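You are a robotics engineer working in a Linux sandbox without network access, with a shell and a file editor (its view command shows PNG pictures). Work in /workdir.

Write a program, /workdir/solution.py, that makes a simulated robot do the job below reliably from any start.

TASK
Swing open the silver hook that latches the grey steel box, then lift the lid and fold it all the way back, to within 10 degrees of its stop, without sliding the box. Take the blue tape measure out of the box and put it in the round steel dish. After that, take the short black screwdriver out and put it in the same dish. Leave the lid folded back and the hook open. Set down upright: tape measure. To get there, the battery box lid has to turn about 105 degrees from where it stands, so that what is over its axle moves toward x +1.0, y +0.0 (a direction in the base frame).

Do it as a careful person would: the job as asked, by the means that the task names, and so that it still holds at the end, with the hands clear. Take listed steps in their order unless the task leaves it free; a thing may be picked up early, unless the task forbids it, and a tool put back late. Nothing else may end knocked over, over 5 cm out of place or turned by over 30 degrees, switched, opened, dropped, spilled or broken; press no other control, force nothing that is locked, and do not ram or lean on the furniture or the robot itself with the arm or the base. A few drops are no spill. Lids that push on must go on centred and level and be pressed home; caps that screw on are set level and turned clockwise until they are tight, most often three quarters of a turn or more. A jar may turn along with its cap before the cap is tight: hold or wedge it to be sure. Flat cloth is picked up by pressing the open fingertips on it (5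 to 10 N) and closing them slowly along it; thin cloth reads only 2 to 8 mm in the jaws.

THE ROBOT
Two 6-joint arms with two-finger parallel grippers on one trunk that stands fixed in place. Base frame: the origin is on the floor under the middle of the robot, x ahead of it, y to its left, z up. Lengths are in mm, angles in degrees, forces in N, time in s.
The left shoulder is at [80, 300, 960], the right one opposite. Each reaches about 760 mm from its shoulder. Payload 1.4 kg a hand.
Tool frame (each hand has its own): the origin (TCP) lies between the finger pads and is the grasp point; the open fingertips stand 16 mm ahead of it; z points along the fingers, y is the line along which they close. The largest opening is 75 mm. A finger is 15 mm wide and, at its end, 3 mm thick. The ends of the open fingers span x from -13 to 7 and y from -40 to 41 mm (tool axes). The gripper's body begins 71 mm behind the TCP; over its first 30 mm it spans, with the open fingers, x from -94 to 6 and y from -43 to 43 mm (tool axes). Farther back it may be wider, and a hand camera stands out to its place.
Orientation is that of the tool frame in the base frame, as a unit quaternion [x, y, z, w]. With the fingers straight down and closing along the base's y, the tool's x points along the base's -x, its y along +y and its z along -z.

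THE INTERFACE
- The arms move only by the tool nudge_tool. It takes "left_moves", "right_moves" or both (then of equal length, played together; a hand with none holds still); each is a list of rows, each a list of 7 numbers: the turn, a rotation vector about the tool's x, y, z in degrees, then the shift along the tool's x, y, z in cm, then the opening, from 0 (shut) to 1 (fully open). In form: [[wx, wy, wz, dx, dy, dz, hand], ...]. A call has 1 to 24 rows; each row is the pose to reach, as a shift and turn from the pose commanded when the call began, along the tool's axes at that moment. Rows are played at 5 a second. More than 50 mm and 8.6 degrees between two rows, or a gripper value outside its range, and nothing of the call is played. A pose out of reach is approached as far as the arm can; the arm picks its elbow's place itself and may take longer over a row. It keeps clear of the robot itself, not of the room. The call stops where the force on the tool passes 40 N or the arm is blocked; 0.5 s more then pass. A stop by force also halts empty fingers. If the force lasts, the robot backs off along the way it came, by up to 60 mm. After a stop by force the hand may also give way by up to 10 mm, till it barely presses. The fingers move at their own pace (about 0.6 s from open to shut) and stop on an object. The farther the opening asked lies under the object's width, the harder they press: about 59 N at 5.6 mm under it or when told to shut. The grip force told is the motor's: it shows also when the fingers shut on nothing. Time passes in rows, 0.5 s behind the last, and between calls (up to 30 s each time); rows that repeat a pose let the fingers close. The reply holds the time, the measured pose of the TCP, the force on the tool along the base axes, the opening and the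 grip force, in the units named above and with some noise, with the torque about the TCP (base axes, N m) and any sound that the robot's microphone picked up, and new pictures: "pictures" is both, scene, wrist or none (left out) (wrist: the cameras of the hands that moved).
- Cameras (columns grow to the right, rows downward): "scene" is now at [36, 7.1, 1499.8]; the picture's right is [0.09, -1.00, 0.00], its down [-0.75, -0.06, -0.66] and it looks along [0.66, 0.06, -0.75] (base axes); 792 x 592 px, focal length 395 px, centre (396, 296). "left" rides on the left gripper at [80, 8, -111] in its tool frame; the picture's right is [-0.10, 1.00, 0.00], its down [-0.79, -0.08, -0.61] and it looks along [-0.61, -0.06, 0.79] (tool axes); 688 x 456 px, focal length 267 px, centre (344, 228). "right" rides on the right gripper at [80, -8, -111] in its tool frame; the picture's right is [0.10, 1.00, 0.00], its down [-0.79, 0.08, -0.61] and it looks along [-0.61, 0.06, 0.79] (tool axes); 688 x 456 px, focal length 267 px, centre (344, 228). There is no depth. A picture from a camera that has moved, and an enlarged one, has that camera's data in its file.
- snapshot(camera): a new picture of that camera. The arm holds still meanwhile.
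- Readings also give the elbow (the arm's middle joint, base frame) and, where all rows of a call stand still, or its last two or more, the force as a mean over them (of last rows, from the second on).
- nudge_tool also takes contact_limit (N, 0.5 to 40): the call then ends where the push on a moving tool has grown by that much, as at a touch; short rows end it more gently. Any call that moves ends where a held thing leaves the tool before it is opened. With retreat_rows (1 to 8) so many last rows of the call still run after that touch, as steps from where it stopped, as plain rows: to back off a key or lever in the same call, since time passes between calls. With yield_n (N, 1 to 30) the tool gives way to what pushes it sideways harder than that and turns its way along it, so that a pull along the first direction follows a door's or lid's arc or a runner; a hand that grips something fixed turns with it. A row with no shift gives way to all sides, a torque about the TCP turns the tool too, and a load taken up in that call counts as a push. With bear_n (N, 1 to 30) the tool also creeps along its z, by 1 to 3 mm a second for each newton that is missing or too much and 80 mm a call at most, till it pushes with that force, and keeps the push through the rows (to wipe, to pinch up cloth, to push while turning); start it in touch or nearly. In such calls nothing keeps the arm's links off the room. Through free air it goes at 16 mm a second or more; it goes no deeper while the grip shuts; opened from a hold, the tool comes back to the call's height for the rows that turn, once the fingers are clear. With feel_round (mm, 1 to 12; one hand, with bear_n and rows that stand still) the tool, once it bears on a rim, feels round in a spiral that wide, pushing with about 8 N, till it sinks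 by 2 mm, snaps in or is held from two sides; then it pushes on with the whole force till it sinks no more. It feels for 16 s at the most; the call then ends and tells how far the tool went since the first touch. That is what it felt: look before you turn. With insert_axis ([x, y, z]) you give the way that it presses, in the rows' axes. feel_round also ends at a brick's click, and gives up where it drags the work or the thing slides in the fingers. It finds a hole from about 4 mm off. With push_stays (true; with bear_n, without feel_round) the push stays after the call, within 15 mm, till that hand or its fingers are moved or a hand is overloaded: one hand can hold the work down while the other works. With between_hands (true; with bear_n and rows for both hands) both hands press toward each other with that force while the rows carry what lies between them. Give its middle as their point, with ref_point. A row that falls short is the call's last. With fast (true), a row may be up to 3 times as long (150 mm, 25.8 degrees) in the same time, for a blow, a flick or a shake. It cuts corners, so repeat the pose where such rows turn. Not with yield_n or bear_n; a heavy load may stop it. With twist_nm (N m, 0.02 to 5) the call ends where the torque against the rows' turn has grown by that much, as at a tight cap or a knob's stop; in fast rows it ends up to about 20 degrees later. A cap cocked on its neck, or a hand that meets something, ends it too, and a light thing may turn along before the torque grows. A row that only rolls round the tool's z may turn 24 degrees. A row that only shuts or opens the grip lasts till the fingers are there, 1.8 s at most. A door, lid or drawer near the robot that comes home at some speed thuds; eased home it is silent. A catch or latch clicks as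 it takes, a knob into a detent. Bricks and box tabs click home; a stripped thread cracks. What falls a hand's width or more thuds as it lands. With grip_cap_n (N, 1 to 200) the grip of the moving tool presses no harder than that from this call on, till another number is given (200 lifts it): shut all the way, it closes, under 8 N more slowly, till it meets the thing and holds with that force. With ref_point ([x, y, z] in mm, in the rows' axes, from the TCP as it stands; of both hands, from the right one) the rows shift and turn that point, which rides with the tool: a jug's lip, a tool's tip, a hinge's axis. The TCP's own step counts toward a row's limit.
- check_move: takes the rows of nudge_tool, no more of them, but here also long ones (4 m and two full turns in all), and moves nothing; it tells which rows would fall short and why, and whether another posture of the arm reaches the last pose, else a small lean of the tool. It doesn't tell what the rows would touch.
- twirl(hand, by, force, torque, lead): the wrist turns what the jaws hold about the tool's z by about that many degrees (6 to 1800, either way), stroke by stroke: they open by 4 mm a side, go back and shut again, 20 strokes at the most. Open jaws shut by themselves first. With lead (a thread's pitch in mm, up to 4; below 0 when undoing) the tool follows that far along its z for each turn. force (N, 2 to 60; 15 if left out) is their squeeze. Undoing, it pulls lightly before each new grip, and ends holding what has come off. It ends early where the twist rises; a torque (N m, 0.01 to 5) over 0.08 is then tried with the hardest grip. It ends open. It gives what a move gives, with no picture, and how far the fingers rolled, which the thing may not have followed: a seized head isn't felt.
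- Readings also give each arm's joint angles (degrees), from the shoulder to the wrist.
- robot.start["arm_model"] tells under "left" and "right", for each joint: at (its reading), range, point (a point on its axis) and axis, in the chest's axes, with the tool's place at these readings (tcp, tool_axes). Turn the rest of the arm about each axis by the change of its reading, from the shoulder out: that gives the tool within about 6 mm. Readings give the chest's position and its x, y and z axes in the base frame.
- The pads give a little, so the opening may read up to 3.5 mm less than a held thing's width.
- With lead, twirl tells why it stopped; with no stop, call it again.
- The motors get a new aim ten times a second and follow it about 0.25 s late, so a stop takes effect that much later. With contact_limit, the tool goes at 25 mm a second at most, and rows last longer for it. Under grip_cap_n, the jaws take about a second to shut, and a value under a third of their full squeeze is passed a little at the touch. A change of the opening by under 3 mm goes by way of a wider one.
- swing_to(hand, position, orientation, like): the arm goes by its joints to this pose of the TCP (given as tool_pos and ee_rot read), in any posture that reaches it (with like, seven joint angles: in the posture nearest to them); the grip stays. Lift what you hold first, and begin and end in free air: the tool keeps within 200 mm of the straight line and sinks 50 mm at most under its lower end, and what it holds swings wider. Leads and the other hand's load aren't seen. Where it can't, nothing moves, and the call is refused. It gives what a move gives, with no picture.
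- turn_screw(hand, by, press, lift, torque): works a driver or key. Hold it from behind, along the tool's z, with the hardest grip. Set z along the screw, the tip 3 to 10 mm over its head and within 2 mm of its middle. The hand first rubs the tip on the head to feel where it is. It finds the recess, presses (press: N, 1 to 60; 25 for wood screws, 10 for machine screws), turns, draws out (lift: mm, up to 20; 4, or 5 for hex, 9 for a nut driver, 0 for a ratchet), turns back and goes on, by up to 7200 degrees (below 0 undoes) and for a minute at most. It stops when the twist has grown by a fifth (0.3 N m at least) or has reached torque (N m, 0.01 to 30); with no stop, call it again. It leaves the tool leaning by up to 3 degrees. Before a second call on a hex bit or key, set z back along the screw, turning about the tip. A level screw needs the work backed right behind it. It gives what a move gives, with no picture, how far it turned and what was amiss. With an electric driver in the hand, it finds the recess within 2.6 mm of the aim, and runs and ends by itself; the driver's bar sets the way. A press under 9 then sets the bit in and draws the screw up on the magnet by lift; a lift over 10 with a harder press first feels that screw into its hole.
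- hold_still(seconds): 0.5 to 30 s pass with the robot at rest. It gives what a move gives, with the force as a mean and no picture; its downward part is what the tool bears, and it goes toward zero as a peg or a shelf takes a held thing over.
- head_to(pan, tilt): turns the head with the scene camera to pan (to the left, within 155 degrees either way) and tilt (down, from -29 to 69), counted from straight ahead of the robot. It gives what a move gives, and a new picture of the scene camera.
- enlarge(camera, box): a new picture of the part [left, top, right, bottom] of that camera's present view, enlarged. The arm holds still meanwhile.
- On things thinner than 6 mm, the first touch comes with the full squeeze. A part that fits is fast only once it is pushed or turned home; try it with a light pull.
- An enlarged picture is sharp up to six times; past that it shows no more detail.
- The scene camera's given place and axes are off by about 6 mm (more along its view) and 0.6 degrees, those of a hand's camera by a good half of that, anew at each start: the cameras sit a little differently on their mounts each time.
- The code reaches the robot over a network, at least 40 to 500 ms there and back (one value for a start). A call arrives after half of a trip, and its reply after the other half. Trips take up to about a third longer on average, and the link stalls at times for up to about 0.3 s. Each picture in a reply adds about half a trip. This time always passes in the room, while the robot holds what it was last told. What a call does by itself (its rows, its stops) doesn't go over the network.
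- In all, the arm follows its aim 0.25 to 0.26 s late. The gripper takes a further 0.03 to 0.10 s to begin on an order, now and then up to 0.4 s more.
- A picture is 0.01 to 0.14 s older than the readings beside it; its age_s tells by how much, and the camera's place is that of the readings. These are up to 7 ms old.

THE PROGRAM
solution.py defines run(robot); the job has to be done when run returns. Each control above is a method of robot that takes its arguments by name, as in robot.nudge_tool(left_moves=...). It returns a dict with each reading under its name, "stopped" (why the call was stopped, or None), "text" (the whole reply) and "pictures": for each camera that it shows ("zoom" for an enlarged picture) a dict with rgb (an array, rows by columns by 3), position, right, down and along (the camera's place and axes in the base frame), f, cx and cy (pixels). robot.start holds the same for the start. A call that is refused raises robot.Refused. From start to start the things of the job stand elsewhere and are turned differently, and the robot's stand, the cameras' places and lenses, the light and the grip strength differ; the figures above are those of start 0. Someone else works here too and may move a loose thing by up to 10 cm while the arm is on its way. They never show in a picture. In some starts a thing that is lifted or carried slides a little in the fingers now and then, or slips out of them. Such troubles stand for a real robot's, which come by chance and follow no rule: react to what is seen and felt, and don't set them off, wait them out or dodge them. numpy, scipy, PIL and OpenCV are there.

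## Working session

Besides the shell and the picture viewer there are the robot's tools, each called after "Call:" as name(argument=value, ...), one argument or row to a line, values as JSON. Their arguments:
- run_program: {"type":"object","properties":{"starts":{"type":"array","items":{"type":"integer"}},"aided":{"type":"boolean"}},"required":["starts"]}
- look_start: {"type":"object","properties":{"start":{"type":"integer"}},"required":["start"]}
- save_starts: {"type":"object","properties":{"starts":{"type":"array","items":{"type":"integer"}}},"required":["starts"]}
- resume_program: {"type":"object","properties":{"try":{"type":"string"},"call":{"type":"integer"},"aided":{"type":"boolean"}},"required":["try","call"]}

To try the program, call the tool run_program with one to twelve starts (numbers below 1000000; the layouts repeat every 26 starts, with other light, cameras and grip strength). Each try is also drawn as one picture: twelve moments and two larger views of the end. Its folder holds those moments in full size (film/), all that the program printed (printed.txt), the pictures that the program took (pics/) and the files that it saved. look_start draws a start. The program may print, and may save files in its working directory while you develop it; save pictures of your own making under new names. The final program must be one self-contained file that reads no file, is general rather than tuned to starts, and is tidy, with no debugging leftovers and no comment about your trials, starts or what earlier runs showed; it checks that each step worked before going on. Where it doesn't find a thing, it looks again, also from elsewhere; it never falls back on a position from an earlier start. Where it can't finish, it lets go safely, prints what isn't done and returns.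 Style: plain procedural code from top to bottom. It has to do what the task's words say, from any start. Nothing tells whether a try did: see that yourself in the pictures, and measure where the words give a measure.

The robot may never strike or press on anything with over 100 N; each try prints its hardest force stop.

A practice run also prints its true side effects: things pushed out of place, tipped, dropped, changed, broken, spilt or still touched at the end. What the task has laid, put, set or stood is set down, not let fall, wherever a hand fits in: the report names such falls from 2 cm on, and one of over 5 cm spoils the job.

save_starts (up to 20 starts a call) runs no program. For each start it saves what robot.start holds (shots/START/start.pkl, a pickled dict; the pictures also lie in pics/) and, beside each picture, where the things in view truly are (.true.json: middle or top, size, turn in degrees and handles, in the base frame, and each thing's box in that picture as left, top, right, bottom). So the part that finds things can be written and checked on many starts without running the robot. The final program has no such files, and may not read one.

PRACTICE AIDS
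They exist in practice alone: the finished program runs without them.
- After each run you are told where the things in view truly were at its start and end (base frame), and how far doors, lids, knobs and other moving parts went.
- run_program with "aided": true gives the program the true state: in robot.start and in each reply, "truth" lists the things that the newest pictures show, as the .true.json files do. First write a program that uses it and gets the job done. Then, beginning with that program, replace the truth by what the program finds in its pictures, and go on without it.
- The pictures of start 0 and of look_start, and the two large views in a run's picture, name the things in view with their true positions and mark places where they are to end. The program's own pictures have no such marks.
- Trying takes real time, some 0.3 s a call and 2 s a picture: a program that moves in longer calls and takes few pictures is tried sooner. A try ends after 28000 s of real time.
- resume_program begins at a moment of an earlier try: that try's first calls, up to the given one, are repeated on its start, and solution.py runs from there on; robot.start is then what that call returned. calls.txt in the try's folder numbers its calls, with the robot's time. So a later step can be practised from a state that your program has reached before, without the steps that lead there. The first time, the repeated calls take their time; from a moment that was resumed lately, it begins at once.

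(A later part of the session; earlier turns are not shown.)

```bash
cd /workdir/dev; cat p88_carry.py p9_run.py devwrap.py
```

```text
# ---------------------------------------------------------------- moving the things

def locate_dish_from_head(rig):
    world = rig["world"]
    for u, v in ((0, -300), (0, 300), (0, -700), (400, 0), (0, 700)):
        point = apply(world["box"], (u, v, DISH_RIM))
        place = find_dish(world, face(rig, point), point, 400)
        if place is not None:
            middle = apply(inv(world["box"]), (*place, DISH_RIM))
            closer = find_dish(world, view_of(rig, middle - (130, 130, 40), middle + (130, 130, 0)), place, 40)
            world["dish"] = place if closer is None else closer
            return
    raise GiveUp("the dish was not found")


def survey_pose(world, hand, point):
    """A pose from which the hand's camera looks steeply down on a point of the box frame."""
    options = combinations(range(-180, 180, 20), range(-10, 51, 15), range(-90, 91, 45), (0, 60, 120))
    axes = tool_axes(*options[:, :3].T)
    target = apply(world["box"], point)
    toward_arm = unit((BASE_X - target[0], SIDE[hand] * BASE_Y - target[1], 0))
    tools = frames(axes, target + 190 * UP + options[:, 3:] * toward_arm)
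    cameras = tools @ camera_mount(hand)
    ways = unit(target - cameras[:, :3, 3])
    local = np.einsum("nji,nj->ni", cameras[:, :3, :3], ways)
    aside = np.maximum(np.abs(local[:, 0] / local[:, 2]), np.abs(local[:, 1] / local[:, 2] + 0.45))
    usable = (joints_for(hand, tools)[1] > 5) & (local[:, 2] > 0)
    balls = hand_balls(hand, FULL_OPENING)
    best, score = best_of(np.where(usable, -40 * aside ** 2 - 100 * (1 + ways[:, 2]), -np.inf),
                          lambda batch: gap_score(clearance(world, hand, tools[batch], balls), 20, 40))
    return None if best is None else {"hand": hand, "tool": tools[best], "score": score}


def look_for(rig, names):
    """Finds things anew: from the head in the box, in the dish and on the bench, and then from a hand."""
    world = rig["world"]
    for hand in SIDE:
        park(rig, hand)
    for name in names:
        world["things"].pop(name, None)

    def all_found(view, middle, half):
        for name in names:
            pose = None if name in world["things"] else find_thing(world, view, name, middle, half)
            if pose is not None:
                world["things"][name] = pose
        return all(name in world["things"] for name in names)

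    dish = apply(inv(world["box"]), (*world["dish"], 0))[:2]
    for middle, half in (((0, 0), (95, 190)), (dish, (140, 140)), ((-15, -350), (145, 170)), ((-130, 0), (30, 220))):
        if all_found(view_of(rig, (*np.subtract(middle, half) - 25, TABLE), (*np.add(middle, half) + 25, RIM)), middle, half):
            return
    for middle in ((-20, -60), (-20, 80), (-20, -140), (-20, 150), (-20, -300)):
        plan = best_plan([survey_pose(world, hand, (*middle, BOX_FLOOR)) for hand in SIDE])
        if plan:
            park(rig, OTHER[plan["hand"]])
            set_fingers(rig, plan["hand"], FULL_OPENING, 1)
            travel(rig, plan["hand"], plan["tool"])
            view = hand_view(rig, plan["hand"])
            locate_hand(rig, plan["hand"], view)
            if all_found(view, middle, (115, 140)):
                return
    raise GiveUp("the " + " and the ".join(name for name in names if name not in world["things"]) + " could not be found")


def in_dish(world, name):
    return norm(apply(world["things"][name], GRIP_POINT[name])[:2] - world["dish"]) < 56


def lookout_over(world, hand, tool):
    """A pose well above a grip or set-down, from which the hand's camera checks it."""
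    poses = backed_off(tool, np.array([[150.0], [130.0], [110.0], [HOVER]]))
    return poses[np.argmax((joints_for(hand, poses)[1] > 4) | (np.arange(4) == 3))]


def is_holding(rig, hand):
    return 22 < rig["width"][hand] < 44


def pick_up(rig, name, plan):
    """Tells whether the thing is in the hand. Where it has been moved, its new pose is noted."""
    world, hand = rig["world"], plan["hand"]
    planned = world["things"][name]
    park(rig, OTHER[hand])
    set_fingers(rig, hand, APPROACH_OPENING, 1)
    travel(rig, hand, lookout_over(world, hand, plan["tool"]))
    for last_look in (False, True):
        view = hand_view(rig, hand)
        locate_hand(rig, hand, view, 0.5 if last_look else 1.0)
        pose = see_again(world, view, name)
        if pose is None:
            del world["things"][name]
            return False
        if name == TAPE and pose[:3, 0] @ planned[:3, 0] < 0:
            pose = pose @ flat_frame(0, 0, 180)
        world["things"][name] = pose
        change = inv(planned) @ pose
        if norm(change[:2, 3]) > 9 or norm(spin_of(change[:3, :3])) > 12:
            return False
        tool = shifted(plan["tool"], apply(pose, GRIP_POINT[name]) - apply(planned, GRIP_POINT[name]))
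        if not last_look:
            travel(rig, hand, backed_off(tool, NEAR), 20)
        settle(rig, hand, backed_off(tool, NEAR), 2.0)
    glide(rig, hand, [backed_off(tool, 9)], 10)
    if norm(true_pose(rig, hand)[:3, 3] - backed_off(tool, 9)[:3, 3]) < 14:
        settle(rig, hand, tool)
        set_fingers(rig, hand, 0, 2)
    if is_holding(rig, hand):
        rig["held"][hand] = name, plan["held"]
        glide(rig, hand, [backed_off(tool, 20)], 6)
    del world["things"][name]
    if is_holding(rig, hand):
        glide(rig, hand, [backed_off(tool, HOVER)], 15)
    if is_holding(rig, hand):
        return True
    let_go(rig, hand, APPROACH_OPENING)
    return False


def let_go(rig, hand, opening):
    """Opens the fingers and draws the hand straight away."""
    rig["held"][hand] = None
    set_fingers(rig, hand, opening, 3)
    pose = true_pose(rig, hand)
    glide(rig, hand, [backed_off(pose, NEAR)], 7)
    glide(rig, hand, [backed_off(pose, HOVER)], 20)


def lower_to_rest(rig, hand, tool):
    """Lowers the load in small steps until it is borne. Tells whether that was at about the planned height."""
    glide(rig, hand, [backed_off(tool, 16)], 8)
    if true_pose(rig, hand)[2, 3] > tool[2, 3] + 26 or not is_holding(rig, hand):
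        return False
    settle(rig, hand, shifted(tool, 12 * UP), 1.5)
    heights = [true_pose(rig, hand)[2, 3]]
    for _ in range(12):
        play(rig, hand, [shifted(rig["command"][hand], -3.5 * UP)])
        heights.append(true_pose(rig, hand)[2, 3])
        if len(heights) > 3 and heights[-3] - heights[-1] < 2.2:
            break
    play(rig, hand, [shifted(rig["command"][hand], 4 * UP)])
    return True


def set_down(rig, name, plan):
    """Takes a held thing to the dish or to its rest, and notes where it has come to lie if the hand sees that."""
    world, hand = rig["world"], plan["hand"]
    for attempt in range(5):
        way = best_set_down(world, hand, name, plan["held"], plan["rests"] or spots_in_dish(world, name))
        if way is None:
            spots = rests(world, name)
            plan = dict(plan, rests=(spots, np.zeros(len(spots))))
            continue
        anchor = world["dish"]
        travel(rig, hand, lookout_over(world, hand, way["tool"]), 25)
        if not is_holding(rig, hand):
            break
        for last_look in (False, True):
            view = hand_view(rig, hand)
            box_seen = locate_hand(rig, hand, view, 0.5 if last_look else 1.0)
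            if not locate_dish(rig, hand, view, box_seen) and not last_look and not plan["rests"]:
                locate_dish_from_head(rig)
            shift = np.r_[world["dish"] - anchor, 0] * (plan["rests"] is None)
            if name == DRIVER and not plan["rests"]:
                pose = see_again(world, view, TAPE)
                world["things"][TAPE] = shifted(world["things"][TAPE], shift) if pose is None else pose
            if norm(shift) > 12:
                break
            tool = shifted(way["tool"], shift)
            if not last_look:
                travel(rig, hand, backed_off(tool, NEAR), 15)
            settle(rig, hand, backed_off(tool, NEAR), 2.0)
        else:
            if lower_to_rest(rig, hand, tool):
                world["things"][name] = shifted(way["spot"], shift)
                let_go(rig, hand, RELEASE_OPENING)
                set_fingers(rig, hand, FULL_OPENING, 2)
                pose = see_again(world, hand_view(rig, hand), name)
                if pose is None:
                    del world["things"][name]
                else:
                    world["things"][name] = pose
                return
        glide(rig, hand, [backed_off(true_pose(rig, hand), NEAR)])
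        if not is_holding(rig, hand):
            break
    if is_holding(rig, hand):
        raise GiveUp(f"the {name} cannot be set down")
    rig["held"][hand] = None


def move_to_dish(rig, name):
    world = rig["world"]
    for attempt in range(10):
        if name not in world["things"]:
            look_for(rig, [name])
        if in_dish(world, name):
            return
        plan = plan_move(dict(world, joints={hand: PARKED for hand in SIDE}), name)
        if plan is None:
            raise GiveUp(f"the {name} cannot be taken to the dish")
        if pick_up(rig, name, plan):
            set_down(rig, name, plan)
    raise GiveUp(f"the {name} is not in the dish")


def run(robot):
    world = {"box": None, "lid": 0.0, "hook": 0.0, "dish": None, "things": {}, "joints": {}}
    rig = {"robot": robot, "world": world, "read": {}, "width": {}, "force": {}, "head_error": np.eye(4),
           "opening": {hand: FULL_OPENING for hand in SIDE}, "held": {hand: None for hand in SIDE},
           "bias": {hand: np.zeros(6) for hand in SIDE},
           "mount": {hand: camera_mount(hand) for hand in SIDE}, "mount_share": {hand: 0.0 for hand in SIDE}}
    take_in(rig, robot.start)
    rig["command"] = dict(rig["read"])
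    for hand in SIDE:
        calibrate_camera(rig, hand, robot.start["pictures"][hand])
    raise_arms(rig)
    locate_box(rig, robot.start["head pan, tilt"][0])
    locate_dish_from_head(rig)
    open_hook(rig)
    open_lid(rig)
    look_for(rig, [TAPE, DRIVER])
    move_to_dish(rig, TAPE)
    move_to_dish(rig, DRIVER)
    look_for(rig, [TAPE, DRIVER])
    print("in dish", [in_dish(world, name) for name in (TAPE, DRIVER)])


# ---------------------------------------------------------------- DEV ONLY
import time as _time, pickle as _pickle
np.set_printoptions(precision=1, suppress=True, linewidth=200)
_run, _play, _fit = run, play, fit_edges
_S = {"n": 0, "log": [], "t0": _time.process_time(), "fits": []}


class _Spy:
    def __init__(self, robot):
        self._r = robot
    def __getattr__(self, name):
        a = getattr(self._r, name)
        if name in ("start", "Refused") or not callable(a):
            return a
        def call(**kw):
            _S["n"] += 1
            r = a(**kw)
            if "time" in r: _S["t"] = r["time"]
            if r.get("truth") and r.get("pictures"):
                _S["truth"] = r["truth"]
                _truth(r["truth"])
            for line in r.get("text", "").split("\n"):
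                if not line.startswith(("left_", "right_", "time", "chest", "head pan")) and any(w in line.lower() for w in ("sound", "thud", "click", "hear", "micro", "left the", "slid", "stop")): _say("TEXT", line[:200])
            return r
        return call


def _pose(B, P):
    if P is None: return None
    S = inv(B) @ P
    return np.r_[S[:3, 3], np.degrees(np.arctan2(S[1, 0], S[0, 0]))]


def _truth(T):
    T = {t["name"]: t for t in T}
    if "battery box hook" in T:
        h = T["battery box hook"]; a = np.array(h["axis"]); p = np.array(h["pivot"]) + 106 * a
        _S["B"] = flat_frame(p[0], p[1], np.degrees(np.arctan2(a[1], a[0])))
    if "B" not in _S: return
    out = {}
    for n, t in T.items():
        if n in ("tape measure", "stubby screwdriver", "steel parts dish"):
            out[n[:4]] = "%s tilt %s" % (_pose(_S["B"], flat_frame(t["centre"][0], t["centre"][1], t["yaw"], t["foot_top_z"][0])).round().astype(int).tolist(), t["tilt"])
        elif "battery box" in n and "now" in t: out[n[-4:]] = t["now"]
    out["box"] = _pose(np.eye(4), _S["B"]).round()[[0, 1, 3]].tolist()
    new = {k: v for k, v in out.items() if _S.setdefault("last", {}).get(k) != v}
    _S["last"].update(out)
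    if new: _say("    TRUTH", new)


def _say(*a):
    with open("log.txt", "a") as f:
        print("[%d %.0fs]" % (_S["n"], _S.get("t", 0)), *a, file=f)


def play(rig, hand, poses, step=25.0, opening=None, **options):
    import sys
    _S["rig"] = rig
    q0 = rig["world"]["joints"][hand]
    r = _play(rig, hand, poses, step, opening, **options)
    f = sys._getframe(1)
    who = f.f_code.co_name + "<" + f.f_back.f_code.co_name
    B = rig["world"]["box"] if rig["world"]["box"] is not None else np.eye(4)
    err = (rig["read"][hand][:3, 3] - poses[-1][:3, 3]) @ B[:3, :3]
    _say(who, hand[0], "at", apply(inv(B), true_pose(rig, hand)[:3, 3]), "lag", err, "F", rig["force"][hand] @ B[:3, :3], "w", rig["width"][hand], r[hand + "_gripper_force"], r["stopped"] or "")
    _S["log"].append((hand, who, q0, joints_for(hand, poses[-1])[0], joints_for(hand, rig["read"][hand])[0]))
    return r


def fit_edges(view, model, mean, sigma, search=2):
    import sys
    out = _fit(view, model, mean, sigma, search)
    f = sys._getframe(1)
    while f.f_code.co_name.startswith("<"): f = f.f_back
    if f.f_code.co_name not in ("hook_angle", "fit_thing", "fit_box_from_head", "find_dish"):
        _say("  fit", f.f_code.co_name, out[0], "share %.2f n %d" % out[1:3], "se", out[3])
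    return out


def _traced(name, show):
    import sys
    g = sys._getframe(0).f_globals
    if name not in g: return
    fn = g[name]
    def call(*a, **k):
        t = _time.process_time()
        out = fn(*a, **k)
        _say("  " + name, show(out, a), "cpu %.1f" % (_time.process_time() - t))
        return out
    g[name] = call


def _plan(p, a):
    return None if p is None else {k: (np.round(v, 1).tolist() if not isinstance(v, str) else v) for k, v in p.items() if k in ("hand", "score", "option", "gap", "room", "note")} | {"rest": p.get("rests") is not None}


_traced("hook_angle", lambda o, a: o)
_traced("fit_box_from_head", lambda o, a: (o[0], round(o[2], 2), o[3], a[2:]))
_traced("find_thing", lambda o, a: (a[2], _pose(a[0]["box"], o)))
_traced("see_again", lambda o, a: (a[2], _pose(a[0]["box"], o)))
_traced("fit_thing", lambda o, a: (a[2][:4], _pose(a[0]["box"], o[0]), round(o[1], 2)))
_traced("find_dish", lambda o, a: o is not None and apply(inv(a[0]["box"]), (*o, 0)))
_traced("locate_dish", lambda o, a: (o, apply(inv(a[0]["world"]["box"]), (*a[0]["world"]["dish"], 0))))
_traced("lower_to_rest", lambda o, a: (o, "planned", _pose(a[0]["world"]["box"], a[2])))
_traced("pick_up", lambda o, a: (o, a[1]))
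_traced("free_path", lambda o, a: o and len(o))
for _n in [n for n in list(globals()) if n.startswith("plan_")]:
    _traced(_n, _plan)
for _n in ("hand_view", "head_view", "face"):
    def _keep(o, a):
        rig = a[0]
        _S["fits"].append((_S["n"], o["pose"], {k: v for k, v in rig["world"].items()}, dict(rig["bias"]), dict(rig["mount"]), dict(rig["read"]), dict(rig["width"]), rig["head_error"], _S.get("truth")))
        _S["fits"][-1] = _pickle.loads(_pickle.dumps(_S["fits"][-1]))
        return ""
    _traced(_n, _keep)


_bsd = best_set_down


def best_set_down(*a):
    import sys
    o = _bsd(*a)
    if sys._getframe(1).f_code.co_name == "set_down":
        _say("  best_set_down", _plan(o, a), o and _pose(a[0]["box"], o["spot"]))
    return o


def run(robot):
    try:
        _run(_Spy(robot))
    finally:
        _say("end cpu %.0f" % (_time.process_time() - _S["t0"]))
        _pickle.dump({"log": _S["log"], "views": _S["fits"]}, open("dev.pkl", "wb"))
```

```bash
cd /workdir/runs/007_start4; ls . film pics | head -60; grep -n "" log.txt | sed -n '1,200p' | cut -c1-210 | awk 'NR>35' | head -75
```

```text
.:
calls.txt
dev.pkl
film
film.png
log.txt
pics
printed.txt
solution.py

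film:
00_0s.png
01_15s.png
02_27s.png
03_36s.png
04_48s.png
05_66s.png
06_81s.png
07_103s.png
08_118s.png
09_130s.png
10_155s.png
11_162s.png

pics:
000_left.json
000_left.png
000_right.json
000_right.png
000_scene.json
000_scene.png
009_scene.json
009_scene.png
010_scene.json
010_scene.png
011_zoom.json
011_zoom.png
012_scene.json
012_scene.png
013_scene.json
013_scene.png
014_zoom.json
014_zoom.png
019_left.json
019_left.png
024_left.json
024_left.png
044_left.json
044_left.png
048_left.json
048_left.png
053_left.json
053_left.png
066_scene.json
066_scene.png
067_zoom.json
067_zoom.png
072_left.json
072_left.png
077_left.json
36:[20 44s]   fit locate_hand [ -0.1   2.3  -1.1  -0.7  -1.7 -16. ] share 0.92 n 192 se [0.3 0.4 0.1 0.5 0.5 0.5]
37:[21 45s] settle<come_up_to l at [-154.6    8.6  872.6] lag [ 1.4  0.9 -5.9] F [ 3.7  2.7 -1.6] w 0.1 44.2 
38:[22 46s] settle<come_up_to l at [-155.8    7.8  877.1] lag [ 1.5  0.8 -3.5] F [ 2.2  2.2 -2. ] w 0.1 43.2 
39:[23 47s] settle<come_up_to l at [-156.3    9.   878.2] lag [ 1.6 -1.5 -3.3] F [3.1 2.  0.6] w 0.1 44.0 
40:[24 48s] glide<come_up_to l at [-132.5   10.3  880.3] lag [-1.   1.4  2. ] F [-1.5 -1.4 -0.3] w 0.1 43.0 
41:[25 49s] settle<come_up_to l at [-131.5    9.5  876.7] lag [-0.9  1.8  0.5] F [-2.9 -0.7  2.5] w 0.1 43.7 
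42:[26 50s] settle<come_up_to l at [-131.2    8.5  876.8] lag [2.4 2.6 1.3] F [2.2 2.5 1.1] w 0.1 43.8 
43:[27 50s] settle<come_up_to l at [-133.3    8.4  874.2] lag [ 1.  -0.5 -3.5] F [-0.2 -0.1 -2.1] w 0.1 43.8 
44:[28 51s] settle<come_up_to l at [-130.9    8.8  878. ] lag [ 1.   1.2 -3.7] F [ 3.4  1.6 -1.1] w 0.1 43.5 
45:[29 54s] glide<open_hook l at [-131.2  -18.8  882.6] lag [ 0.3 10.6  3.2] F [0.9 2.6 1.1] w 0.1 43.6 
46:[30 55s] glide<open_hook l at [-130.8  -25.6  881.6] lag [ 1.  13.2  8.6] F [-0.7  1.8  3.2] w 0.1 44.0 
47:[31 56s] glide<open_hook l at [-129.2  -32.7  876.1] lag [ 3.1 11.1 10.7] F [-0.2  1.7  5.4] w 0.1 43.5 
48:[32 57s] glide<open_hook l at [-129.2  -34.6  872.9] lag [ 4.7  9.5 13.2] F [0.2 1.9 4.4] w 0.1 43.1 
49:[33 58s] glide<open_hook l at [-130.   -36.   870.4] lag [ 5.5  7.9 13.1] F [-0.4  1.6  3.2] w 0.1 43.8 
50:[34 60s] glide<open_hook l at [-176.5  -27.6  878.2] lag [ 0.  -1.4 -5.3] F [ 4.4  1.2 -1.7] w 0.1 43.8 
51:[35 61s] set_fingers<look_at_front l at [-176.1  -27.2  880.1] lag [ 0.4 -1.  -3.4] F [ 2.   1.2 -1.3] w 74.9 0.0 
52:[35 61s]   free_path 2 cpu 0.0
53:[36 63s] travel<look_at_front l at [-170.7  -19.9  876.3] lag [-1.7  0.1  1.3] F [-7.3 -2.2 -1.4] w 74.9 0.1 
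54:[37 63s]     TRUTH {'hook': 70.0}
55:[37 63s]   hand_view  cpu 0.0
56:[37 63s]   fit locate_hand [ -1.3   0.8  -0.9 -10.1   3.7 -13.1] share 0.85 n 266 se [0.1 0.1 0.2 0.6 0.6 0.3]
57:[37 63s]   hook_angle 72.19170078624184 cpu 0.7
58:[37 63s]   plan_lid {'hand': 'left', 'score': -0.8, 'option': [0.0, 85.0, -90.0, 15.0, 95.0], 'rest': False} cpu 0.6
59:[37 63s]   plan_lid {'hand': 'right', 'score': -10.4, 'option': [50.0, 85.0, -90.0, 60.0, 80.0], 'rest': False} cpu 0.3
60:[38 66s] set_fingers<look_at_front l at [-180.8  -23.6  879.5] lag [-1.4 -0.6  1.6] F [-4.  -1.7 -0.8] w 74.9 0.0 
61:[38 66s]   free_path 4 cpu 0.2
62:[39 69s] travel<look_at_front l at [-168.2   95.   895.5] lag [0.8 0.  5.5] F [0.8 0.9 1.9] w 74.9 0.1 
63:[40 69s]   hand_view  cpu 0.0
64:[40 69s]   fit locate_hand [ 0.2  3.6 -0.5 -3.5 -6.4 -7.1] share 0.95 n 269 se [0.1 0.1 0.1 0.6 0.3 0.3]
65:[41 71s] set_fingers<come_up_to l at [-156.8   93.1  901.2] lag [0.4 0.4 5.2] F [ 0.5 -0.6  1.1] w 0.0 45.2 
66:[41 71s]   free_path 4 cpu 0.3
67:[42 76s] travel<come_up_to l at [-165.4   95.9  893. ] lag [2.3 0.9 5. ] F [ 0.5 -2.5  4.1] w 0.0 45.2 
68:[43 77s] glide<come_up_to l at [-147.7   95.7  893.5] lag [-1.   0.7  5.5] F [-1.1  0.6  2.2] w 0.0 45.3 
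69:[44 77s]   hand_view  cpu 0.0
70:[44 77s]   fit locate_hand [ -0.8   2.8  -1.5   3.3  -4.6 -10.7] share 0.96 n 131 se [0.3 0.4 0.3 0.9 0.7 0.4]
71:[45 78s] settle<come_up_to l at [-147.    93.5  881.5] lag [-0.3  0.4 -5.3] F [ 2.   0.9 -4.7] w 0.0 45.5 
72:[46 79s] settle<come_up_to l at [-147.2   95.5  885.2] lag [ 0.8 -1.1 -5.6] F [ 2.2  1.2 -5.8] w 0.0 45.4 
73:[47 80s] settle<come_up_to l at [-146.9   94.5  887.8] lag [ 1.2 -0.8 -6.1] F [ 1.8  1.2 -1.9] w 0.0 45.1 
74:[48 81s] glide<come_up_to l at [-123.    93.9  892.6] lag [-0.3 -1.1  4.5] F [-3.6 -2.7  2.8] w 0.0 45.0 
75:[49 82s] settle<come_up_to l at [-122.8   94.6  886.9] lag [-0.7 -1.   3.4] F [-2.3 -0.5 -0.1] w 0.0 45.5 
76:[50 83s] settle<come_up_to l at [-122.6   94.6  888.1] lag [-1.4 -1.8 -4.8] F [-0.6 -1.1 -0.5] w 0.0 46.0 
77:[51 84s] glide<open_lid l at [-120.3   94.8  915.6] lag [ -4.7   0.4 -26.4] F [-1.   2.9 -6.2] w 0.0 45.1 the arm fell short
78:[52 86s] TEXT heard: thud
79:[52 86s] glide<open_lid l at [-143.2   92.6  940.3] lag [ 6.9 -1.4 20.8] F [1.8 2.6 1.3] w 0.0 45.2 
80:[52 86s]   free_path 2 cpu 0.0
81:[54 93s] travel<park l at [-883.7  -71.2 1001.5] lag [ -0.6  -5.1 -33.9] F [-1.1 -0.  -1.5] w 0.0 45.3 the arm fell short
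82:[55 94s]   face  cpu 0.1
83:[56 94s]   head_view  cpu 0.1
84:[56 94s]   fit_box_from_head (array([569.1, -18.5, -45.8]), 0.94, 412, (0.0, 0.3)) cpu 0.6
85:[56 94s]   fit_box_from_head (array([570.4, -19. , -45.8]), 0.49, 726, (105.0, 0.3)) cpu 1.1
86:[57 97s] set_fingers<look_at_front l at [-883.   -71.8 1002.2] lag [ 0.6 -0.3  0.7] F [-1.1  0.2 -1.2] w 75.0 0.1 
87:[57 97s]   free_path 2 cpu 0.0
88:[59 105s] travel<look_at_front l at [-170.9   97.5  891.3] lag [-1.9  2.5  1.3] F [-2.9 -3.   2.1] w 75.0 0.1 
89:[60 105s]   hand_view  cpu 0.0
90:[60 105s]   fit locate_hand [ 0.1  3.6 -0.4 -2.4 -5.4 -7.1] share 1.00 n 271 se [0.1 0.1 0.1 0.7 0.3 0.3]
91:[61 107s] set_fingers<come_up_to l at [-174.1   92.2  894.2] lag [-1.7  1.8  0.6] F [-0.6 -0.9  0.9] w 0.0 41.7 
92:[61 107s]   free_path 3 cpu 0.2
93:[62 112s] travel<come_up_to l at [-167.5   98.3  890.2] lag [0.2 3.3 2.1] F [-0.2  1.4  3.8] w 0.0 42.4 
94:[63 113s] glide<come_up_to l at [-150.1   96.4  888.5] lag [-3.4  1.4  0.4] F [-4.3 -3.7  3.9] w 0.0 42.1 
95:[64 113s]   hand_view  cpu 0.0
96:[64 113s]   fit locate_hand [ -0.9   2.8  -1.6   3.9  -4.  -10.6] share 0.95 n 131 se [0.3 0.3 0.3 0.8 0.6 0.4]
97:[65 114s] settle<come_up_to l at [-149.    93.1  877.2] lag [ -3.9   1.6 -10.4] F [ 2.6  3.4 -5.8] w 0.0 41.5 
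98:[66 115s] settle<come_up_to l at [-146.7   94.8  886.3] lag [ -5.    0.4 -12.8] F [-1.5 -1.6 -0.6] w 0.0 41.5 
99:[67 116s] settle<come_up_to l at [-148.1   95.7  888.3] lag [ -2.7  -2.4 -12.2] F [-0.6 -1.6 -2.3] w 0.0 41.7 
100:[68 116s] settle<come_up_to l at [-145.4   96.2  889.1] lag [-1.4  0.2 -4.2] F [-0.   0.8 -0.5] w 0.0 42.1 
101:[69 117s] settle<come_up_to l at [-147.3   96.9  887.6] lag [ 1.3  2.2 -0.9] F [1.8 0.7 1.5] w 0.0 41.9 
102:[70 118s] glide<come_up_to l at [-126.4   96.8  887.4] lag [-3.7  1.8 -0.6] F [-2.7 -1.2  1.5] w 0.0 42.0 
103:[71 119s] settle<come_up_to l at [-122.5   95.1  887.8] lag [-3.5  2.  -0.8] F [-1.7 -1.7  2. ] w 0.0 41.6 
104:[72 121s] glide<open_lid l at [-121.9   96.6  910.7] lag [ -6.3   2.2 -31.3] F [-0.2  2.4 -5.9] w 0.0 42.3 the arm fell short
105:[73 122s] glide<open_lid l at [-143.5   95.8  934.3] lag [ 8.1  0.1 19.5] F [ 2.4  2.  -1.5] w 0.0 41.5 
106:[73 122s]   free_path 2 cpu 0.0
107:[75 129s] travel<park l at [-881.2  -69.4 1004.4] lag [  1.9  -3.8 -31.1] F [ 1.8  0.2 -2.9] w 0.0 41.1 the arm fell short
108:[76 130s]   face  cpu 0.1
109:[77 130s]   head_view  cpu 0.0
110:[77 130s]   fit_box_from_head (array([569.3, -18.7, -45.8]), 0.94, 412, (0.0, 0.3)) cpu 0.5
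```

```bash
cd /workdir/runs/007_start1; grep -n "" log.txt | cut -c1-190 | grep -n "open_lid\|TEXT\|plan_lid" | cut -d: -f2- | head -30
```

```text
53:[32 60s]   plan_lid {'hand': 'left', 'score': -1.8, 'option': [0.0, 75.0, 90.0, 0.0, 95.0], 'rest': False} cpu 0.3
54:[32 60s]   plan_lid {'hand': 'right', 'score': -3.8, 'option': [20.0, 75.0, -90.0, 0.0, 95.0], 'rest': False} cpu 0.3
73:[48 91s] glide<open_lid l at [-119.9   97.2  925. ] lag [ -4.9   2.2 -17.4] F [ 1.1 -1.4 -6.9] w 0.0 37.9 
74:[49 93s] glide<open_lid l at [-99.   97.8 977.7] lag [ -5.1   2.8 -16.2] F [-1.7  0.1 -6.2] w 0.0 37.9 
75:[50 94s] glide<open_lid l at [ -73.5   97.6 1015. ] lag [ -4.5   2.6 -17.2] F [-2.3  0.2 -3.2] w 0.0 38.4 
76:[51 96s] glide<open_lid l at [ -40.1   96.8 1056.6] lag [-4.   1.8 -8.9] F [-4.7  2.6  0.9] w 0.0 38.1 
77:[52 98s] glide<open_lid l at [   4.1   96.8 1081. ] lag [-2.9  1.8 -5. ] F [-5.3  2.   0. ] w 0.0 38.0 
78:[53 99s] glide<open_lid l at [  50.9   96.5 1094.1] lag [-2.6  1.5 -2.4] F [-6.9  4.   0.8] w 0.0 38.1 
79:[54 101s] glide<open_lid l at [  98.9   96.8 1098.6] lag [-1.8  1.8  2.4] F [-4.   2.8  1.1] w 0.0 37.7 
80:[55 102s] glide<open_lid l at [  71.    97.2 1089.8] lag [ 2.   0.6 -6.2] F [ 4.6 -3.1 -0.3] w 0.0 37.9 
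```

```bash
cd /workdir/runs/007_start1; awk '/plan_move/{f=1} f' log.txt | cut -c1-200 | grep -v "free_path\|hand_view\|fit_thing" | head -130
```

```text
[74 150s]   plan_move {'hand': 'right', 'score': -1.7, 'option': [0.0, 10.0, -6.0, 0.0], 'rest': False} cpu 1.0
[75 154s] set_fingers<pick_up r at [-63.8  41.7 955.2] lag [-1.2  1.4  1.9] F [1.  1.9 1.7] w 57.9 0.0 
[76 157s] travel<pick_up r at [-26.3 -61.9 945.8] lag [-1.   1.4 -3.4] F [-0.9 -0.6 -0.8] w 57.9 0.0 
[77 157s]   fit locate_hand [ 0.7  1.1 -1.6 -9.1 -6.5 -1.4] share 0.87 n 228 se [0.2 0.2 0.1 0.4 1.8 0.3]
[77 157s]   see_again ('tape measure', array([-10.4, -50. , 764. ,  90.3])) cpu 0.1
[78 159s] travel<pick_up r at [-14.5 -53.2 846.6] lag [0.  3.5 6.6] F [-0.5  1.2  0.9] w 57.9 0.0 
[79 160s] settle<pick_up r at [-16.4 -57.8 838. ] lag [-2.   2.2  4.8] F [-8.3 -5.2 -0.3] w 57.9 0.1 
[80 161s] settle<pick_up r at [-12.9 -55.8 841.9] lag [-1.   2.6  3.4] F [-8.1 -4.4 -0.7] w 57.9 0.1 
[81 162s] settle<pick_up r at [-13.4 -56.3 839. ] lag [-0.5  2.7 -1. ] F [9.4 6.5 0.7] w 57.9 0.0 
[82 162s]   fit locate_hand [ 0.6  1.5 -1.7 -8.5 -6.  -1.9] share 0.93 n 125 se [0.1 0.3 0.3 0.7 2.  0.2]
[82 162s]   see_again ('tape measure', array([ -9.8, -51.8, 764. ,  89.4])) cpu 0.1
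[83 163s] settle<pick_up r at [-16.2 -59.1 835. ] lag [-3.1  0.2 -8.2] F [5.2 4.1 0. ] w 57.9 0.0 
[84 164s] settle<pick_up r at [-13.7 -58.3 839.3] lag [-5.  -0.8 -9.2] F [ 1.1 -0.8 -1.2] w 57.9 0.0 
[85 166s] glide<pick_up r at [-10.2 -55.5 816.2] lag [0.5 1.2 7.1] F [-5.4 -4.2  2.5] w 57.9 0.1 
[86 167s] settle<pick_up r at [-10.9 -56.1 796.4] lag [0.3 3.1 4.4] F [5.1 3.4 0.2] w 57.9 0.0 
[87 168s] settle<pick_up r at [-10.6 -56.7 799.1] lag [-2.9  1.3 -4.3] F [ 5.2  4.  -0.5] w 57.9 0.0 
[88 168s] settle<pick_up r at [-10.2 -56.5 798.6] lag [-1.9  1.  -3.6] F [ 3.8  2.4 -0.7] w 57.9 0.1 
[89 169s] settle<pick_up r at [-10.1 -56.6 798.8] lag [-2.   0.5 -4.9] F [ 3.3  2.3 -1. ] w 57.9 0.0 
[90 170s] settle<pick_up r at [-10.4 -58.5 797.4] lag [-3.2  0.1 -6.6] F [ 4.4  3.1 -0.9] w 57.9 0.1 
[91 172s] set_fingers<pick_up r at [ -9.8 -59.  797.7] lag [-2.6 -0.4 -6.3] F [-0.4  1.4  1. ] w 32.3 51.7 
[92 173s] glide<pick_up r at [-20.2 -62.9 800.3] lag [ -8.4  -5.6 -19.8] F [ 1.4  0.9 -5.5] w 32.0 51.5 
[93 174s] glide<pick_up r at [-24.3 -66.2 874.2] lag [ -4.8  -4.8 -20.4] F [-4.6 -3.3 -5.4] w 32.0 51.9 
[93 174s]   pick_up (True, 'tape measure') cpu 0.9
[93 174s]   best_set_down {'score': -0.5, 'option': [0.0, 0.0], 'rest': False} [  15.  -445.7  774.    15.7]
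[94 180s] travel<set_down r at [   1.6 -448.4  933.9] lag [-2.8  0.3 -6.1] F [-4.8  1.1 -4.3] w 32.0 52.1 
[95 180s]     TRUTH {'tape': '[8, -445, 901, -164] tilt 3'}
[95 180s]   fit locate_hand [  1.3  -0.2  -2.  -12.   -5.1   0.8] share 0.97 n 275 se [0.2 0.1 0.2 1.2 0.7 0.9]
[95 180s]   fit locate_dish [ 502.8 -426.3    1.2   -0.6   -2.   -12.    -5.1   -1.5] share 0.90 n 91 se [1.2 1.2 0.5 0.5 0.  0.  0.  0.9]
[95 180s]   locate_dish (True, array([   3.2, -421.7,    0. ])) cpu 0.1
[96 183s] travel<set_down r at [   4.3 -452.2  847.1] lag [-1.4  2.  -3.1] F [ 5.8 -1.2 -1.2] w 32.0 51.9 
[97 184s] settle<set_down r at [   3.9 -453.1  847.1] lag [-3.6  2.9 -6.8] F [-2.3  1.  -1.8] w 32.0 52.1 
[98 184s] settle<set_down r at [   4.7 -453.3  847.4] lag [-4.4  3.1 -9.6] F [-4.6  1.1 -3.4] w 32.0 52.5 
[99 185s] settle<set_down r at [   4.6 -454.4  847.9] lag [ -4.2   4.1 -12. ] F [-3.2  0.3 -4. ] w 32.0 52.5 
[100 186s] settle<set_down r at [   5.2 -453.9  849.3] lag [ -5.3   2.9 -12.6] F [ 7.3 -2.8 -3.6] w 32.0 51.4 
[101 186s]     TRUTH {'tape': '[16, -450, 815, -164] tilt 2'}
[101 186s]   fit locate_hand [  1.2   0.   -2.  -12.   -4.3   0.3] share 0.92 n 147 se [0.2 0.3 0.5 2.5 1.2 1. ]
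[101 186s]   fit locate_dish [ 502.4 -426.     1.1   -0.    -2.   -12.    -4.3   -2.1] share 0.84 n 91 se [0.4 0.4 0.3 0.4 0.  0.  0.  0.6]
[101 186s]   locate_dish (True, array([   2.9, -421.4,    0. ])) cpu 0.2
[102 188s] settle<set_down r at [   1.8 -452.7  842. ] lag [ -4.4   3.2 -13.1] F [ 5.5 -1.1 -3.1] w 32.0 51.8 
[103 189s] settle<set_down r at [   0.8 -453.3  844.6] lag [ -6.5   2.9 -14.4] F [ 9.5 -2.1 -3. ] w 32.0 51.9 
[104 190s] settle<set_down r at [   3.1 -454.1  844.4] lag [ -8.2   3.3 -15.9] F [-1.7  0.9 -4.5] w 32.0 51.8 
[105 190s] settle<set_down r at [   6.3 -452.3  844. ] lag [ -6.8   1.4 -16.3] F [-4.   1.3 -4.1] w 32.0 52.2 
[106 191s] settle<set_down r at [   5.3 -454.9  844.5] lag [ -4.8   3.2 -17.9] F [ 2.3  0.2 -3.3] w 32.0 52.5 
[107 193s] glide<lower_to_rest r at [   4.  -453.   826.1] lag [-2.5  0.6 -0.2] F [ 0.3 -0.1 -0.4] w 32.0 52.1 
[108 194s] settle<lower_to_rest r at [   6.4 -453.4  819.1] lag [-4.7  1.4 -3.4] F [ 4.3 -2.3 -2.1] w 32.0 52.0 
[109 195s] settle<lower_to_rest r at [   6.3 -453.5  819.2] lag [-3.8  1.3 -8.3] F [ 1.7  0.  -1.8] w 32.0 51.9 
[110 196s] settle<lower_to_rest r at [   4.7 -452.1  819.4] lag [ -6.2   2.6 -11.2] F [ 1.1 -1.1 -3. ] w 32.0 51.1 
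[111 196s] settle<lower_to_rest r at [   7.7 -454.1  819.2] lag [ -8.6   3.2 -14.5] F [-2.1 -0.2 -4. ] w 32.0 51.9 
[112 197s] settle<lower_to_rest r at [   6.6 -452.4  820.8] lag [ -7.8   1.9 -14.2] F [ 2.7 -1.4 -3.7] w 32.0 52.0 
[113 198s] lower_to_rest<call r at [   7.1 -452.9  820.4] lag [ -7.3   1.4 -11.1] F [-7.7  2.1 -3. ] w 32.0 52.2 
[114 199s] lower_to_rest<call r at [   8.6 -453.   820.8] lag [-5.8  1.3 -7.2] F [ 3.6 -1.7 -2.4] w 32.0 52.5 
[115 200s] lower_to_rest<call r at [  11.2 -453.5  820.3] lag [-3.1  0.8 -4.2] F [-0.3  0.1 -2.1] w 32.0 52.8 
[116 201s] lower_to_rest<call r at [   9.7 -452.6  820.5] lag [-4.7  1.7 -8. ] F [-6.7  1.8 -3.5] w 32.0 51.8 
[116 201s]   lower_to_rest (True, 'planned', array([   7.2, -453.4,  810.3, -164.3])) cpu 0.1
[117 202s] set_fingers<let_go r at [   9.9 -452.9  821. ] lag [-4.5  1.4 -7.5] F [-1.   0.8 -2.2] w 42.8 0.0 
[118 204s] glide<let_go r at [   6.5 -452.4  853.4] lag [-1.4  0.9 -7.5] F [-6.6  2.5 -2.6] w 42.8 0.0 
[119 205s] glide<let_go r at [   2.8 -452.   908. ] lag [-2.3  1.9 -7.9] F [-8.   2.4 -2.5] w 42.8 0.1 
[120 207s] set_fingers<set_down r at [   2.9 -452.4  909.3] lag [-2.2  1.5 -6.6] F [-3.6  0.7 -1.2] w 75.1 0.0 
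[121 207s]     TRUTH {'tape': '[14, -447, 774, -166] tilt 1'}
[121 207s]   see_again ('tape measure', array([  13.2, -447.9,  774. ,   14.2])) cpu 0.1
[121 207s]   plan_move {'hand': 'right', 'score': -15.0, 'option': [180.0, 30.0, 0.0, -10.0], 'rest': False} cpu 8.6
[122 217s] set_fingers<pick_up r at [   3.3 -452.6  910.1] lag [-1.8  1.3 -5.8] F [ 4.6 -1.5  0.6] w 58.2 0.1 
[124 225s] travel<pick_up r at [-22.6  60.7 896.2] lag [-2.6  0.8  5.5] F [-4.7 -3.1 -1.4] w 58.2 0.1 
[125 225s]   fit locate_hand [ 0.3  1.7 -1.3 -6.5 -6.9 -1.6] share 0.92 n 181 se [0.2 0.2 0.2 0.6 1.2 0.2]
[125 225s]   see_again ('screwdriver', array([-10.6,  60.4, 764. , -91.6])) cpu 0.1
[126 227s] travel<pick_up r at [-11.2  74.2 829.7] lag [ 0.9 -1.6  5.8] F [5.3 3.2 1.5] w 58.2 0.0 
[127 228s] settle<pick_up r at [-12.   75.6 826.1] lag [ 0.5 -1.9  6.4] F [-3.6 -2.5  1.3] w 58.2 0.1 
[128 229s] settle<pick_up r at [-10.4  76.  825.9] lag [ 0.6 -1.7  2.7] F [-2.3 -1.4  0.6] w 58.2 0.2 
[129 230s] settle<pick_up r at [-16.2  72.8 818. ] lag [ 2.6 -1.3  4.3] F [5.5 3.4 1.8] w 58.2 0.1 
[130 231s] settle<pick_up r at [-12.8  76.1 824.9] lag [ 2.  -1.4  4.6] F [-11.9  -9.   -0.1] w 58.2 0.1 
[131 231s]   fit locate_hand [ 0.2  1.7 -1.6 -4.8 -8.9 -2.7] share 0.99 n 86 se [0.2 0.1 0.2 0.2 1.5 0.1]
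[131 231s]   see_again ('screwdriver', array([ -9.8,  61.2, 764. , -90.7])) cpu 0.1
[132 232s] settle<pick_up r at [-12.8  77.5 821. ] lag [ 1.  -1.5 -2.3] F [ 0.5  0.4 -0.5] w 58.2 0.0 
[133 233s] settle<pick_up r at [-11.9  75.8 821.1] lag [-1.6 -0.5 -7.6] F [-0.5 -0.5 -1.5] w 58.2 0.1 
[134 234s] settle<pick_up r at [-12.2  75.7 821.4] lag [ -2.1  -1.1 -10.1] F [ 1.7  0.9 -2.1] w 58.2 0.1 
[135 235s] settle<pick_up r at [-12.1  76.2 822.5] lag [ -2.6  -1.2 -11. ] F [ 4.8  3.9 -1.5] w 58.2 0.0 
[136 237s] glide<pick_up r at [-10.   82.3 801.6] lag [0.9 1.1 8.4] F [-0.8 -1.3  1.4] w 58.2 0.0 
[137 238s] settle<pick_up r at [-11.   81.7 781.1] lag [2.5 0.1 6.3] F [-11.   -8.9   1.4] w 58.2 0.1 
[138 238s] settle<pick_up r at [-11.   81.7 781.9] lag [-0.1 -2.  -5.8] F [-3.7 -3.9 -2. ] w 58.2 0.1 
[139 239s] settle<pick_up r at [-11.8  82.7 783.1] lag [-0.1 -2.7 -6.8] F [ 2.   1.  -1.3] w 58.2 0.0 
[140 240s] settle<pick_up r at [-10.1  81.6 783.6] lag [-0.9 -0.7 -2.9] F [-5.1 -4.4  0. ] w 58.2 0.1 
[141 241s] settle<pick_up r at [-10.8  83.8 782.2] lag [ 1.  -1.6 -4.9] F [ 7.4  5.3 -0.2] w 58.2 0.1 
[142 243s] set_fingers<pick_up r at [-10.9  83.8 782. ] lag [ 0.9 -1.6 -5.1] F [-0.4  0.6  0.3] w 36.6 52.2 
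[143 244s] glide<pick_up r at [-16.1  75.6 787.1] lag [ -4.9  -4.  -17. ] F [ 2.5  2.2 -2.9] w 36.6 52.0 
[144 246s] glide<pick_up r at [-18.9  66.9 865.3] lag [ -5.7  -1.8 -13. ] F [ 1.9  2.7 -2.1] w 36.5 52.4 
[144 246s]   pick_up (True, 'screwdriver') cpu 1.9
[144 246s]   best_set_down {'score': -11.9, 'option': [20.0, -10.0], 'rest': False} [ -15.7 -406.2  774.  -129.3]
[145 251s] travel<set_down r at [ -54.4 -370.3  935.6] lag [-1.9  1.  -4.5] F [3.6 0.  1.1] w 36.2 51.9 
[146 251s]     TRUTH {'stub': '[-72, -384, 911, -120] tilt 21'}
[146 251s]   fit locate_hand [  1.8   0.3  -1.3 -12.1  -4.6   0.6] share 0.89 n 302 se [0.3 0.1 0.1 0.5 1.  1.2]
[146 251s]   fit locate_dish [ 503.2 -425.3    1.6    0.4   -1.3  -12.1   -4.6    0.5] share 0.73 n 59 se [1.3 1.7 0.5 0.4 0.  0.  0.  1.3]
[146 251s]   locate_dish (True, array([   3.6, -420.6,    0. ])) cpu 0.1
[146 251s]   see_again ('tape measure', array([  15.5, -450.6,  774. ,   14.2])) cpu 0.0
[147 254s] travel<set_down r at [ -16.7 -380.4  839.1] lag [-1.3  2.7  2. ] F [-4.2  1.6  0.4] w 36.2 52.3 
[148 255s] settle<set_down r at [ -14.7 -383.2  838.3] lag [-0.6  2.9  3.1] F [0.6 0.6 1.4] w 36.1 51.8 
[149 255s]     TRUTH {'stub': '[-25, -401, 810, -121] tilt 23'}
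[149 255s]   fit locate_hand [  1.5   0.3  -1.1 -11.4  -4.3   0.8] share 0.98 n 42 se [0.8 0.3 0.6 2.1 1.7 2.7]
[149 255s]   fit locate_dish [ 503.7 -424.7    1.5    0.2   -1.1  -11.4   -4.3   -0.3] share 0.63 n 63 se [0.3 0.8 0.5 0.4 0.  0.  0.  0.8]
[149 255s]   fit locate_dish [ 503.9 -423.7    1.2    0.5   -1.1  -11.4   -4.3    1. ] share 0.60 n 63 se [0.3 0.9 0.5 0.4 0.  0.  0.  0.7]
[149 255s]   fit locate_dish [ 476.5 -224.1    1.2    0.2   -1.1  -11.4   -4.3    0.1] share 0.56 n 18 se [0.8 3.2 0.6 0.6 0.  0.  0.  1.4]
[149 255s]   fit locate_dish [ 654.5 -376.9    1.6   -1.5   -1.1  -11.4   -4.3    2.9] share 0.52 n 66 se [2.2 1.  0.5 0.3 0.  0.  0.  1.3]
[149 255s]   locate_dish (False, array([   3.6, -420.6,    0. ])) cpu 0.5
[149 255s]   see_again ('tape measure', array([  16. , -448.7,  774. ,   16.4])) cpu 0.1
[150 257s] settle<set_down r at [ -17.3 -382.6  836. ] lag [-1.9  2.2  0.4] F [-6.9  2.3 -0.6] w 36.1 51.8 
[151 258s] settle<set_down r at [ -17.4 -384.5  835.7] lag [-5.5  0.8 -1.6] F [-4.1  1.3 -1. ] w 36.1 51.8 
[152 259s] settle<set_down r at [ -17.3 -383.1  835.7] lag [-6.6 -0.2 -2.1] F [-2.2  0.2 -0.1] w 36.1 51.6 
[153 260s] settle<set_down r at [ -13.7 -383.2  837.7] lag [-6.5 -1.3 -5.2] F [-3.3  1.2 -1.5] w 35.8 51.9 
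[154 261s] glide<lower_to_rest r at [ -11.3 -384.4  815.8] lag [-3.9  1.5  1.2] F [-6.4  0.7  0.4] w 35.8 51.6 
[155 262s] settle<lower_to_rest r at [  -4.9 -387.3  807.3] lag [-6.6  1.9 -3. ] F [-4.9  1.6  0.1] w 35.8 51.9 
[156 263s] settle<lower_to_rest r at [  -4.  -386.5  808.4] lag [-7.1  1.2 -9. ] F [-4.1  0.4 -1.3] w 35.8 52.2 
[157 264s] settle<lower_to_rest r at [  -0.6 -388.8  811.1] lag [ -6.1   2.6 -10. ] F [ 0.9 -0.7 -2.6] w 35.8 52.5 
[158 265s] settle<lower_to_rest r at [  -4.3 -386.4  808.8] lag [-3.2  0.8 -7.7] F [ 4.2 -0.3 -2. ] w 35.8 52.0 
[159 266s] settle<lower_to_rest r at [  -7.1 -387.7  808.1] lag [ -7.1   3.1 -11. ] F [-2.   0.4 -2.1] w 36.1 52.2 
[160 266s] lower_to_rest<call r at [  -6.9 -387.6  808. ] lag [-6.9  3.2 -7.6] F [-1.3  1.3 -1.7] w 36.1 52.0 
[161 267s] lower_to_rest<call r at [  -5.5 -388.3  808.5] lag [-5.5  2.5 -3.6] F [-0.2  0.5 -0.8] w 36.1 51.9 
[162 268s] lower_to_rest<call r at [  -2.6 -388.9  809.5] lag [-2.6  2.   0.9] F [-2.5  0.8  1.5] w 36.1 52.3 
[163 269s] lower_to_rest<call r at [  -3.1 -388.8  809.8] lag [-3.1  2.1 -2.8] F [-0.   0.8 -1.1] w 36.1 52.5 
[163 269s]   lower_to_rest (True, 'planned', array([  -2.1, -387.7,  799.7, -118.9])) cpu 0.1
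[164 270s] set_fingers<let_go r at [  -1.3 -388.9  810.3] lag [-1.3  2.  -2.3] F [ 1.9 -0.9 -1.4] w 43.0 0.1 
[165 272s] glide<let_go r at [ -15.5 -384.9  841.6] lag [-0.8 -0.9 -6.1] F [ 0.7 -1.1 -2.8] w 43.0 0.0 
[166 274s] glide<let_go r at [ -36.6 -378.2  893.1] lag [-3.5 -0.8 -6. ] F [-0.3 -1.  -3.1] w 43.0 0.1 
[167 275s] set_fingers<set_down r at [ -36.6 -378.2  893.1] lag [-3.5 -0.8 -6. ] F [ 0.3 -1.  -2.1] w 75.0 0.0 
[168 275s]     TRUTH {'stub': '[-15, -419, 774, -130] tilt 0'}
[168 275s]   see_again ('screwdriver', array([ -12.5, -416.6,  774. , -131.7])) cpu 0.1
[170 282s] travel<park r at [-606.1 -579.3 1038.8] lag [ 0.5  0.4 -8.1] F [-0.5 -1.5 -2.4] w 75.0 0.1 
[171 283s]   face  cpu 0.1
[172 283s]   head_view  cpu 0.1
[172 283s]   find_thing ('tape measure', None) cpu 1.8
[172 283s]   find_thing ('screwdriver', None) cpu 2.3
[173 289s]   face  cpu 0.1
```

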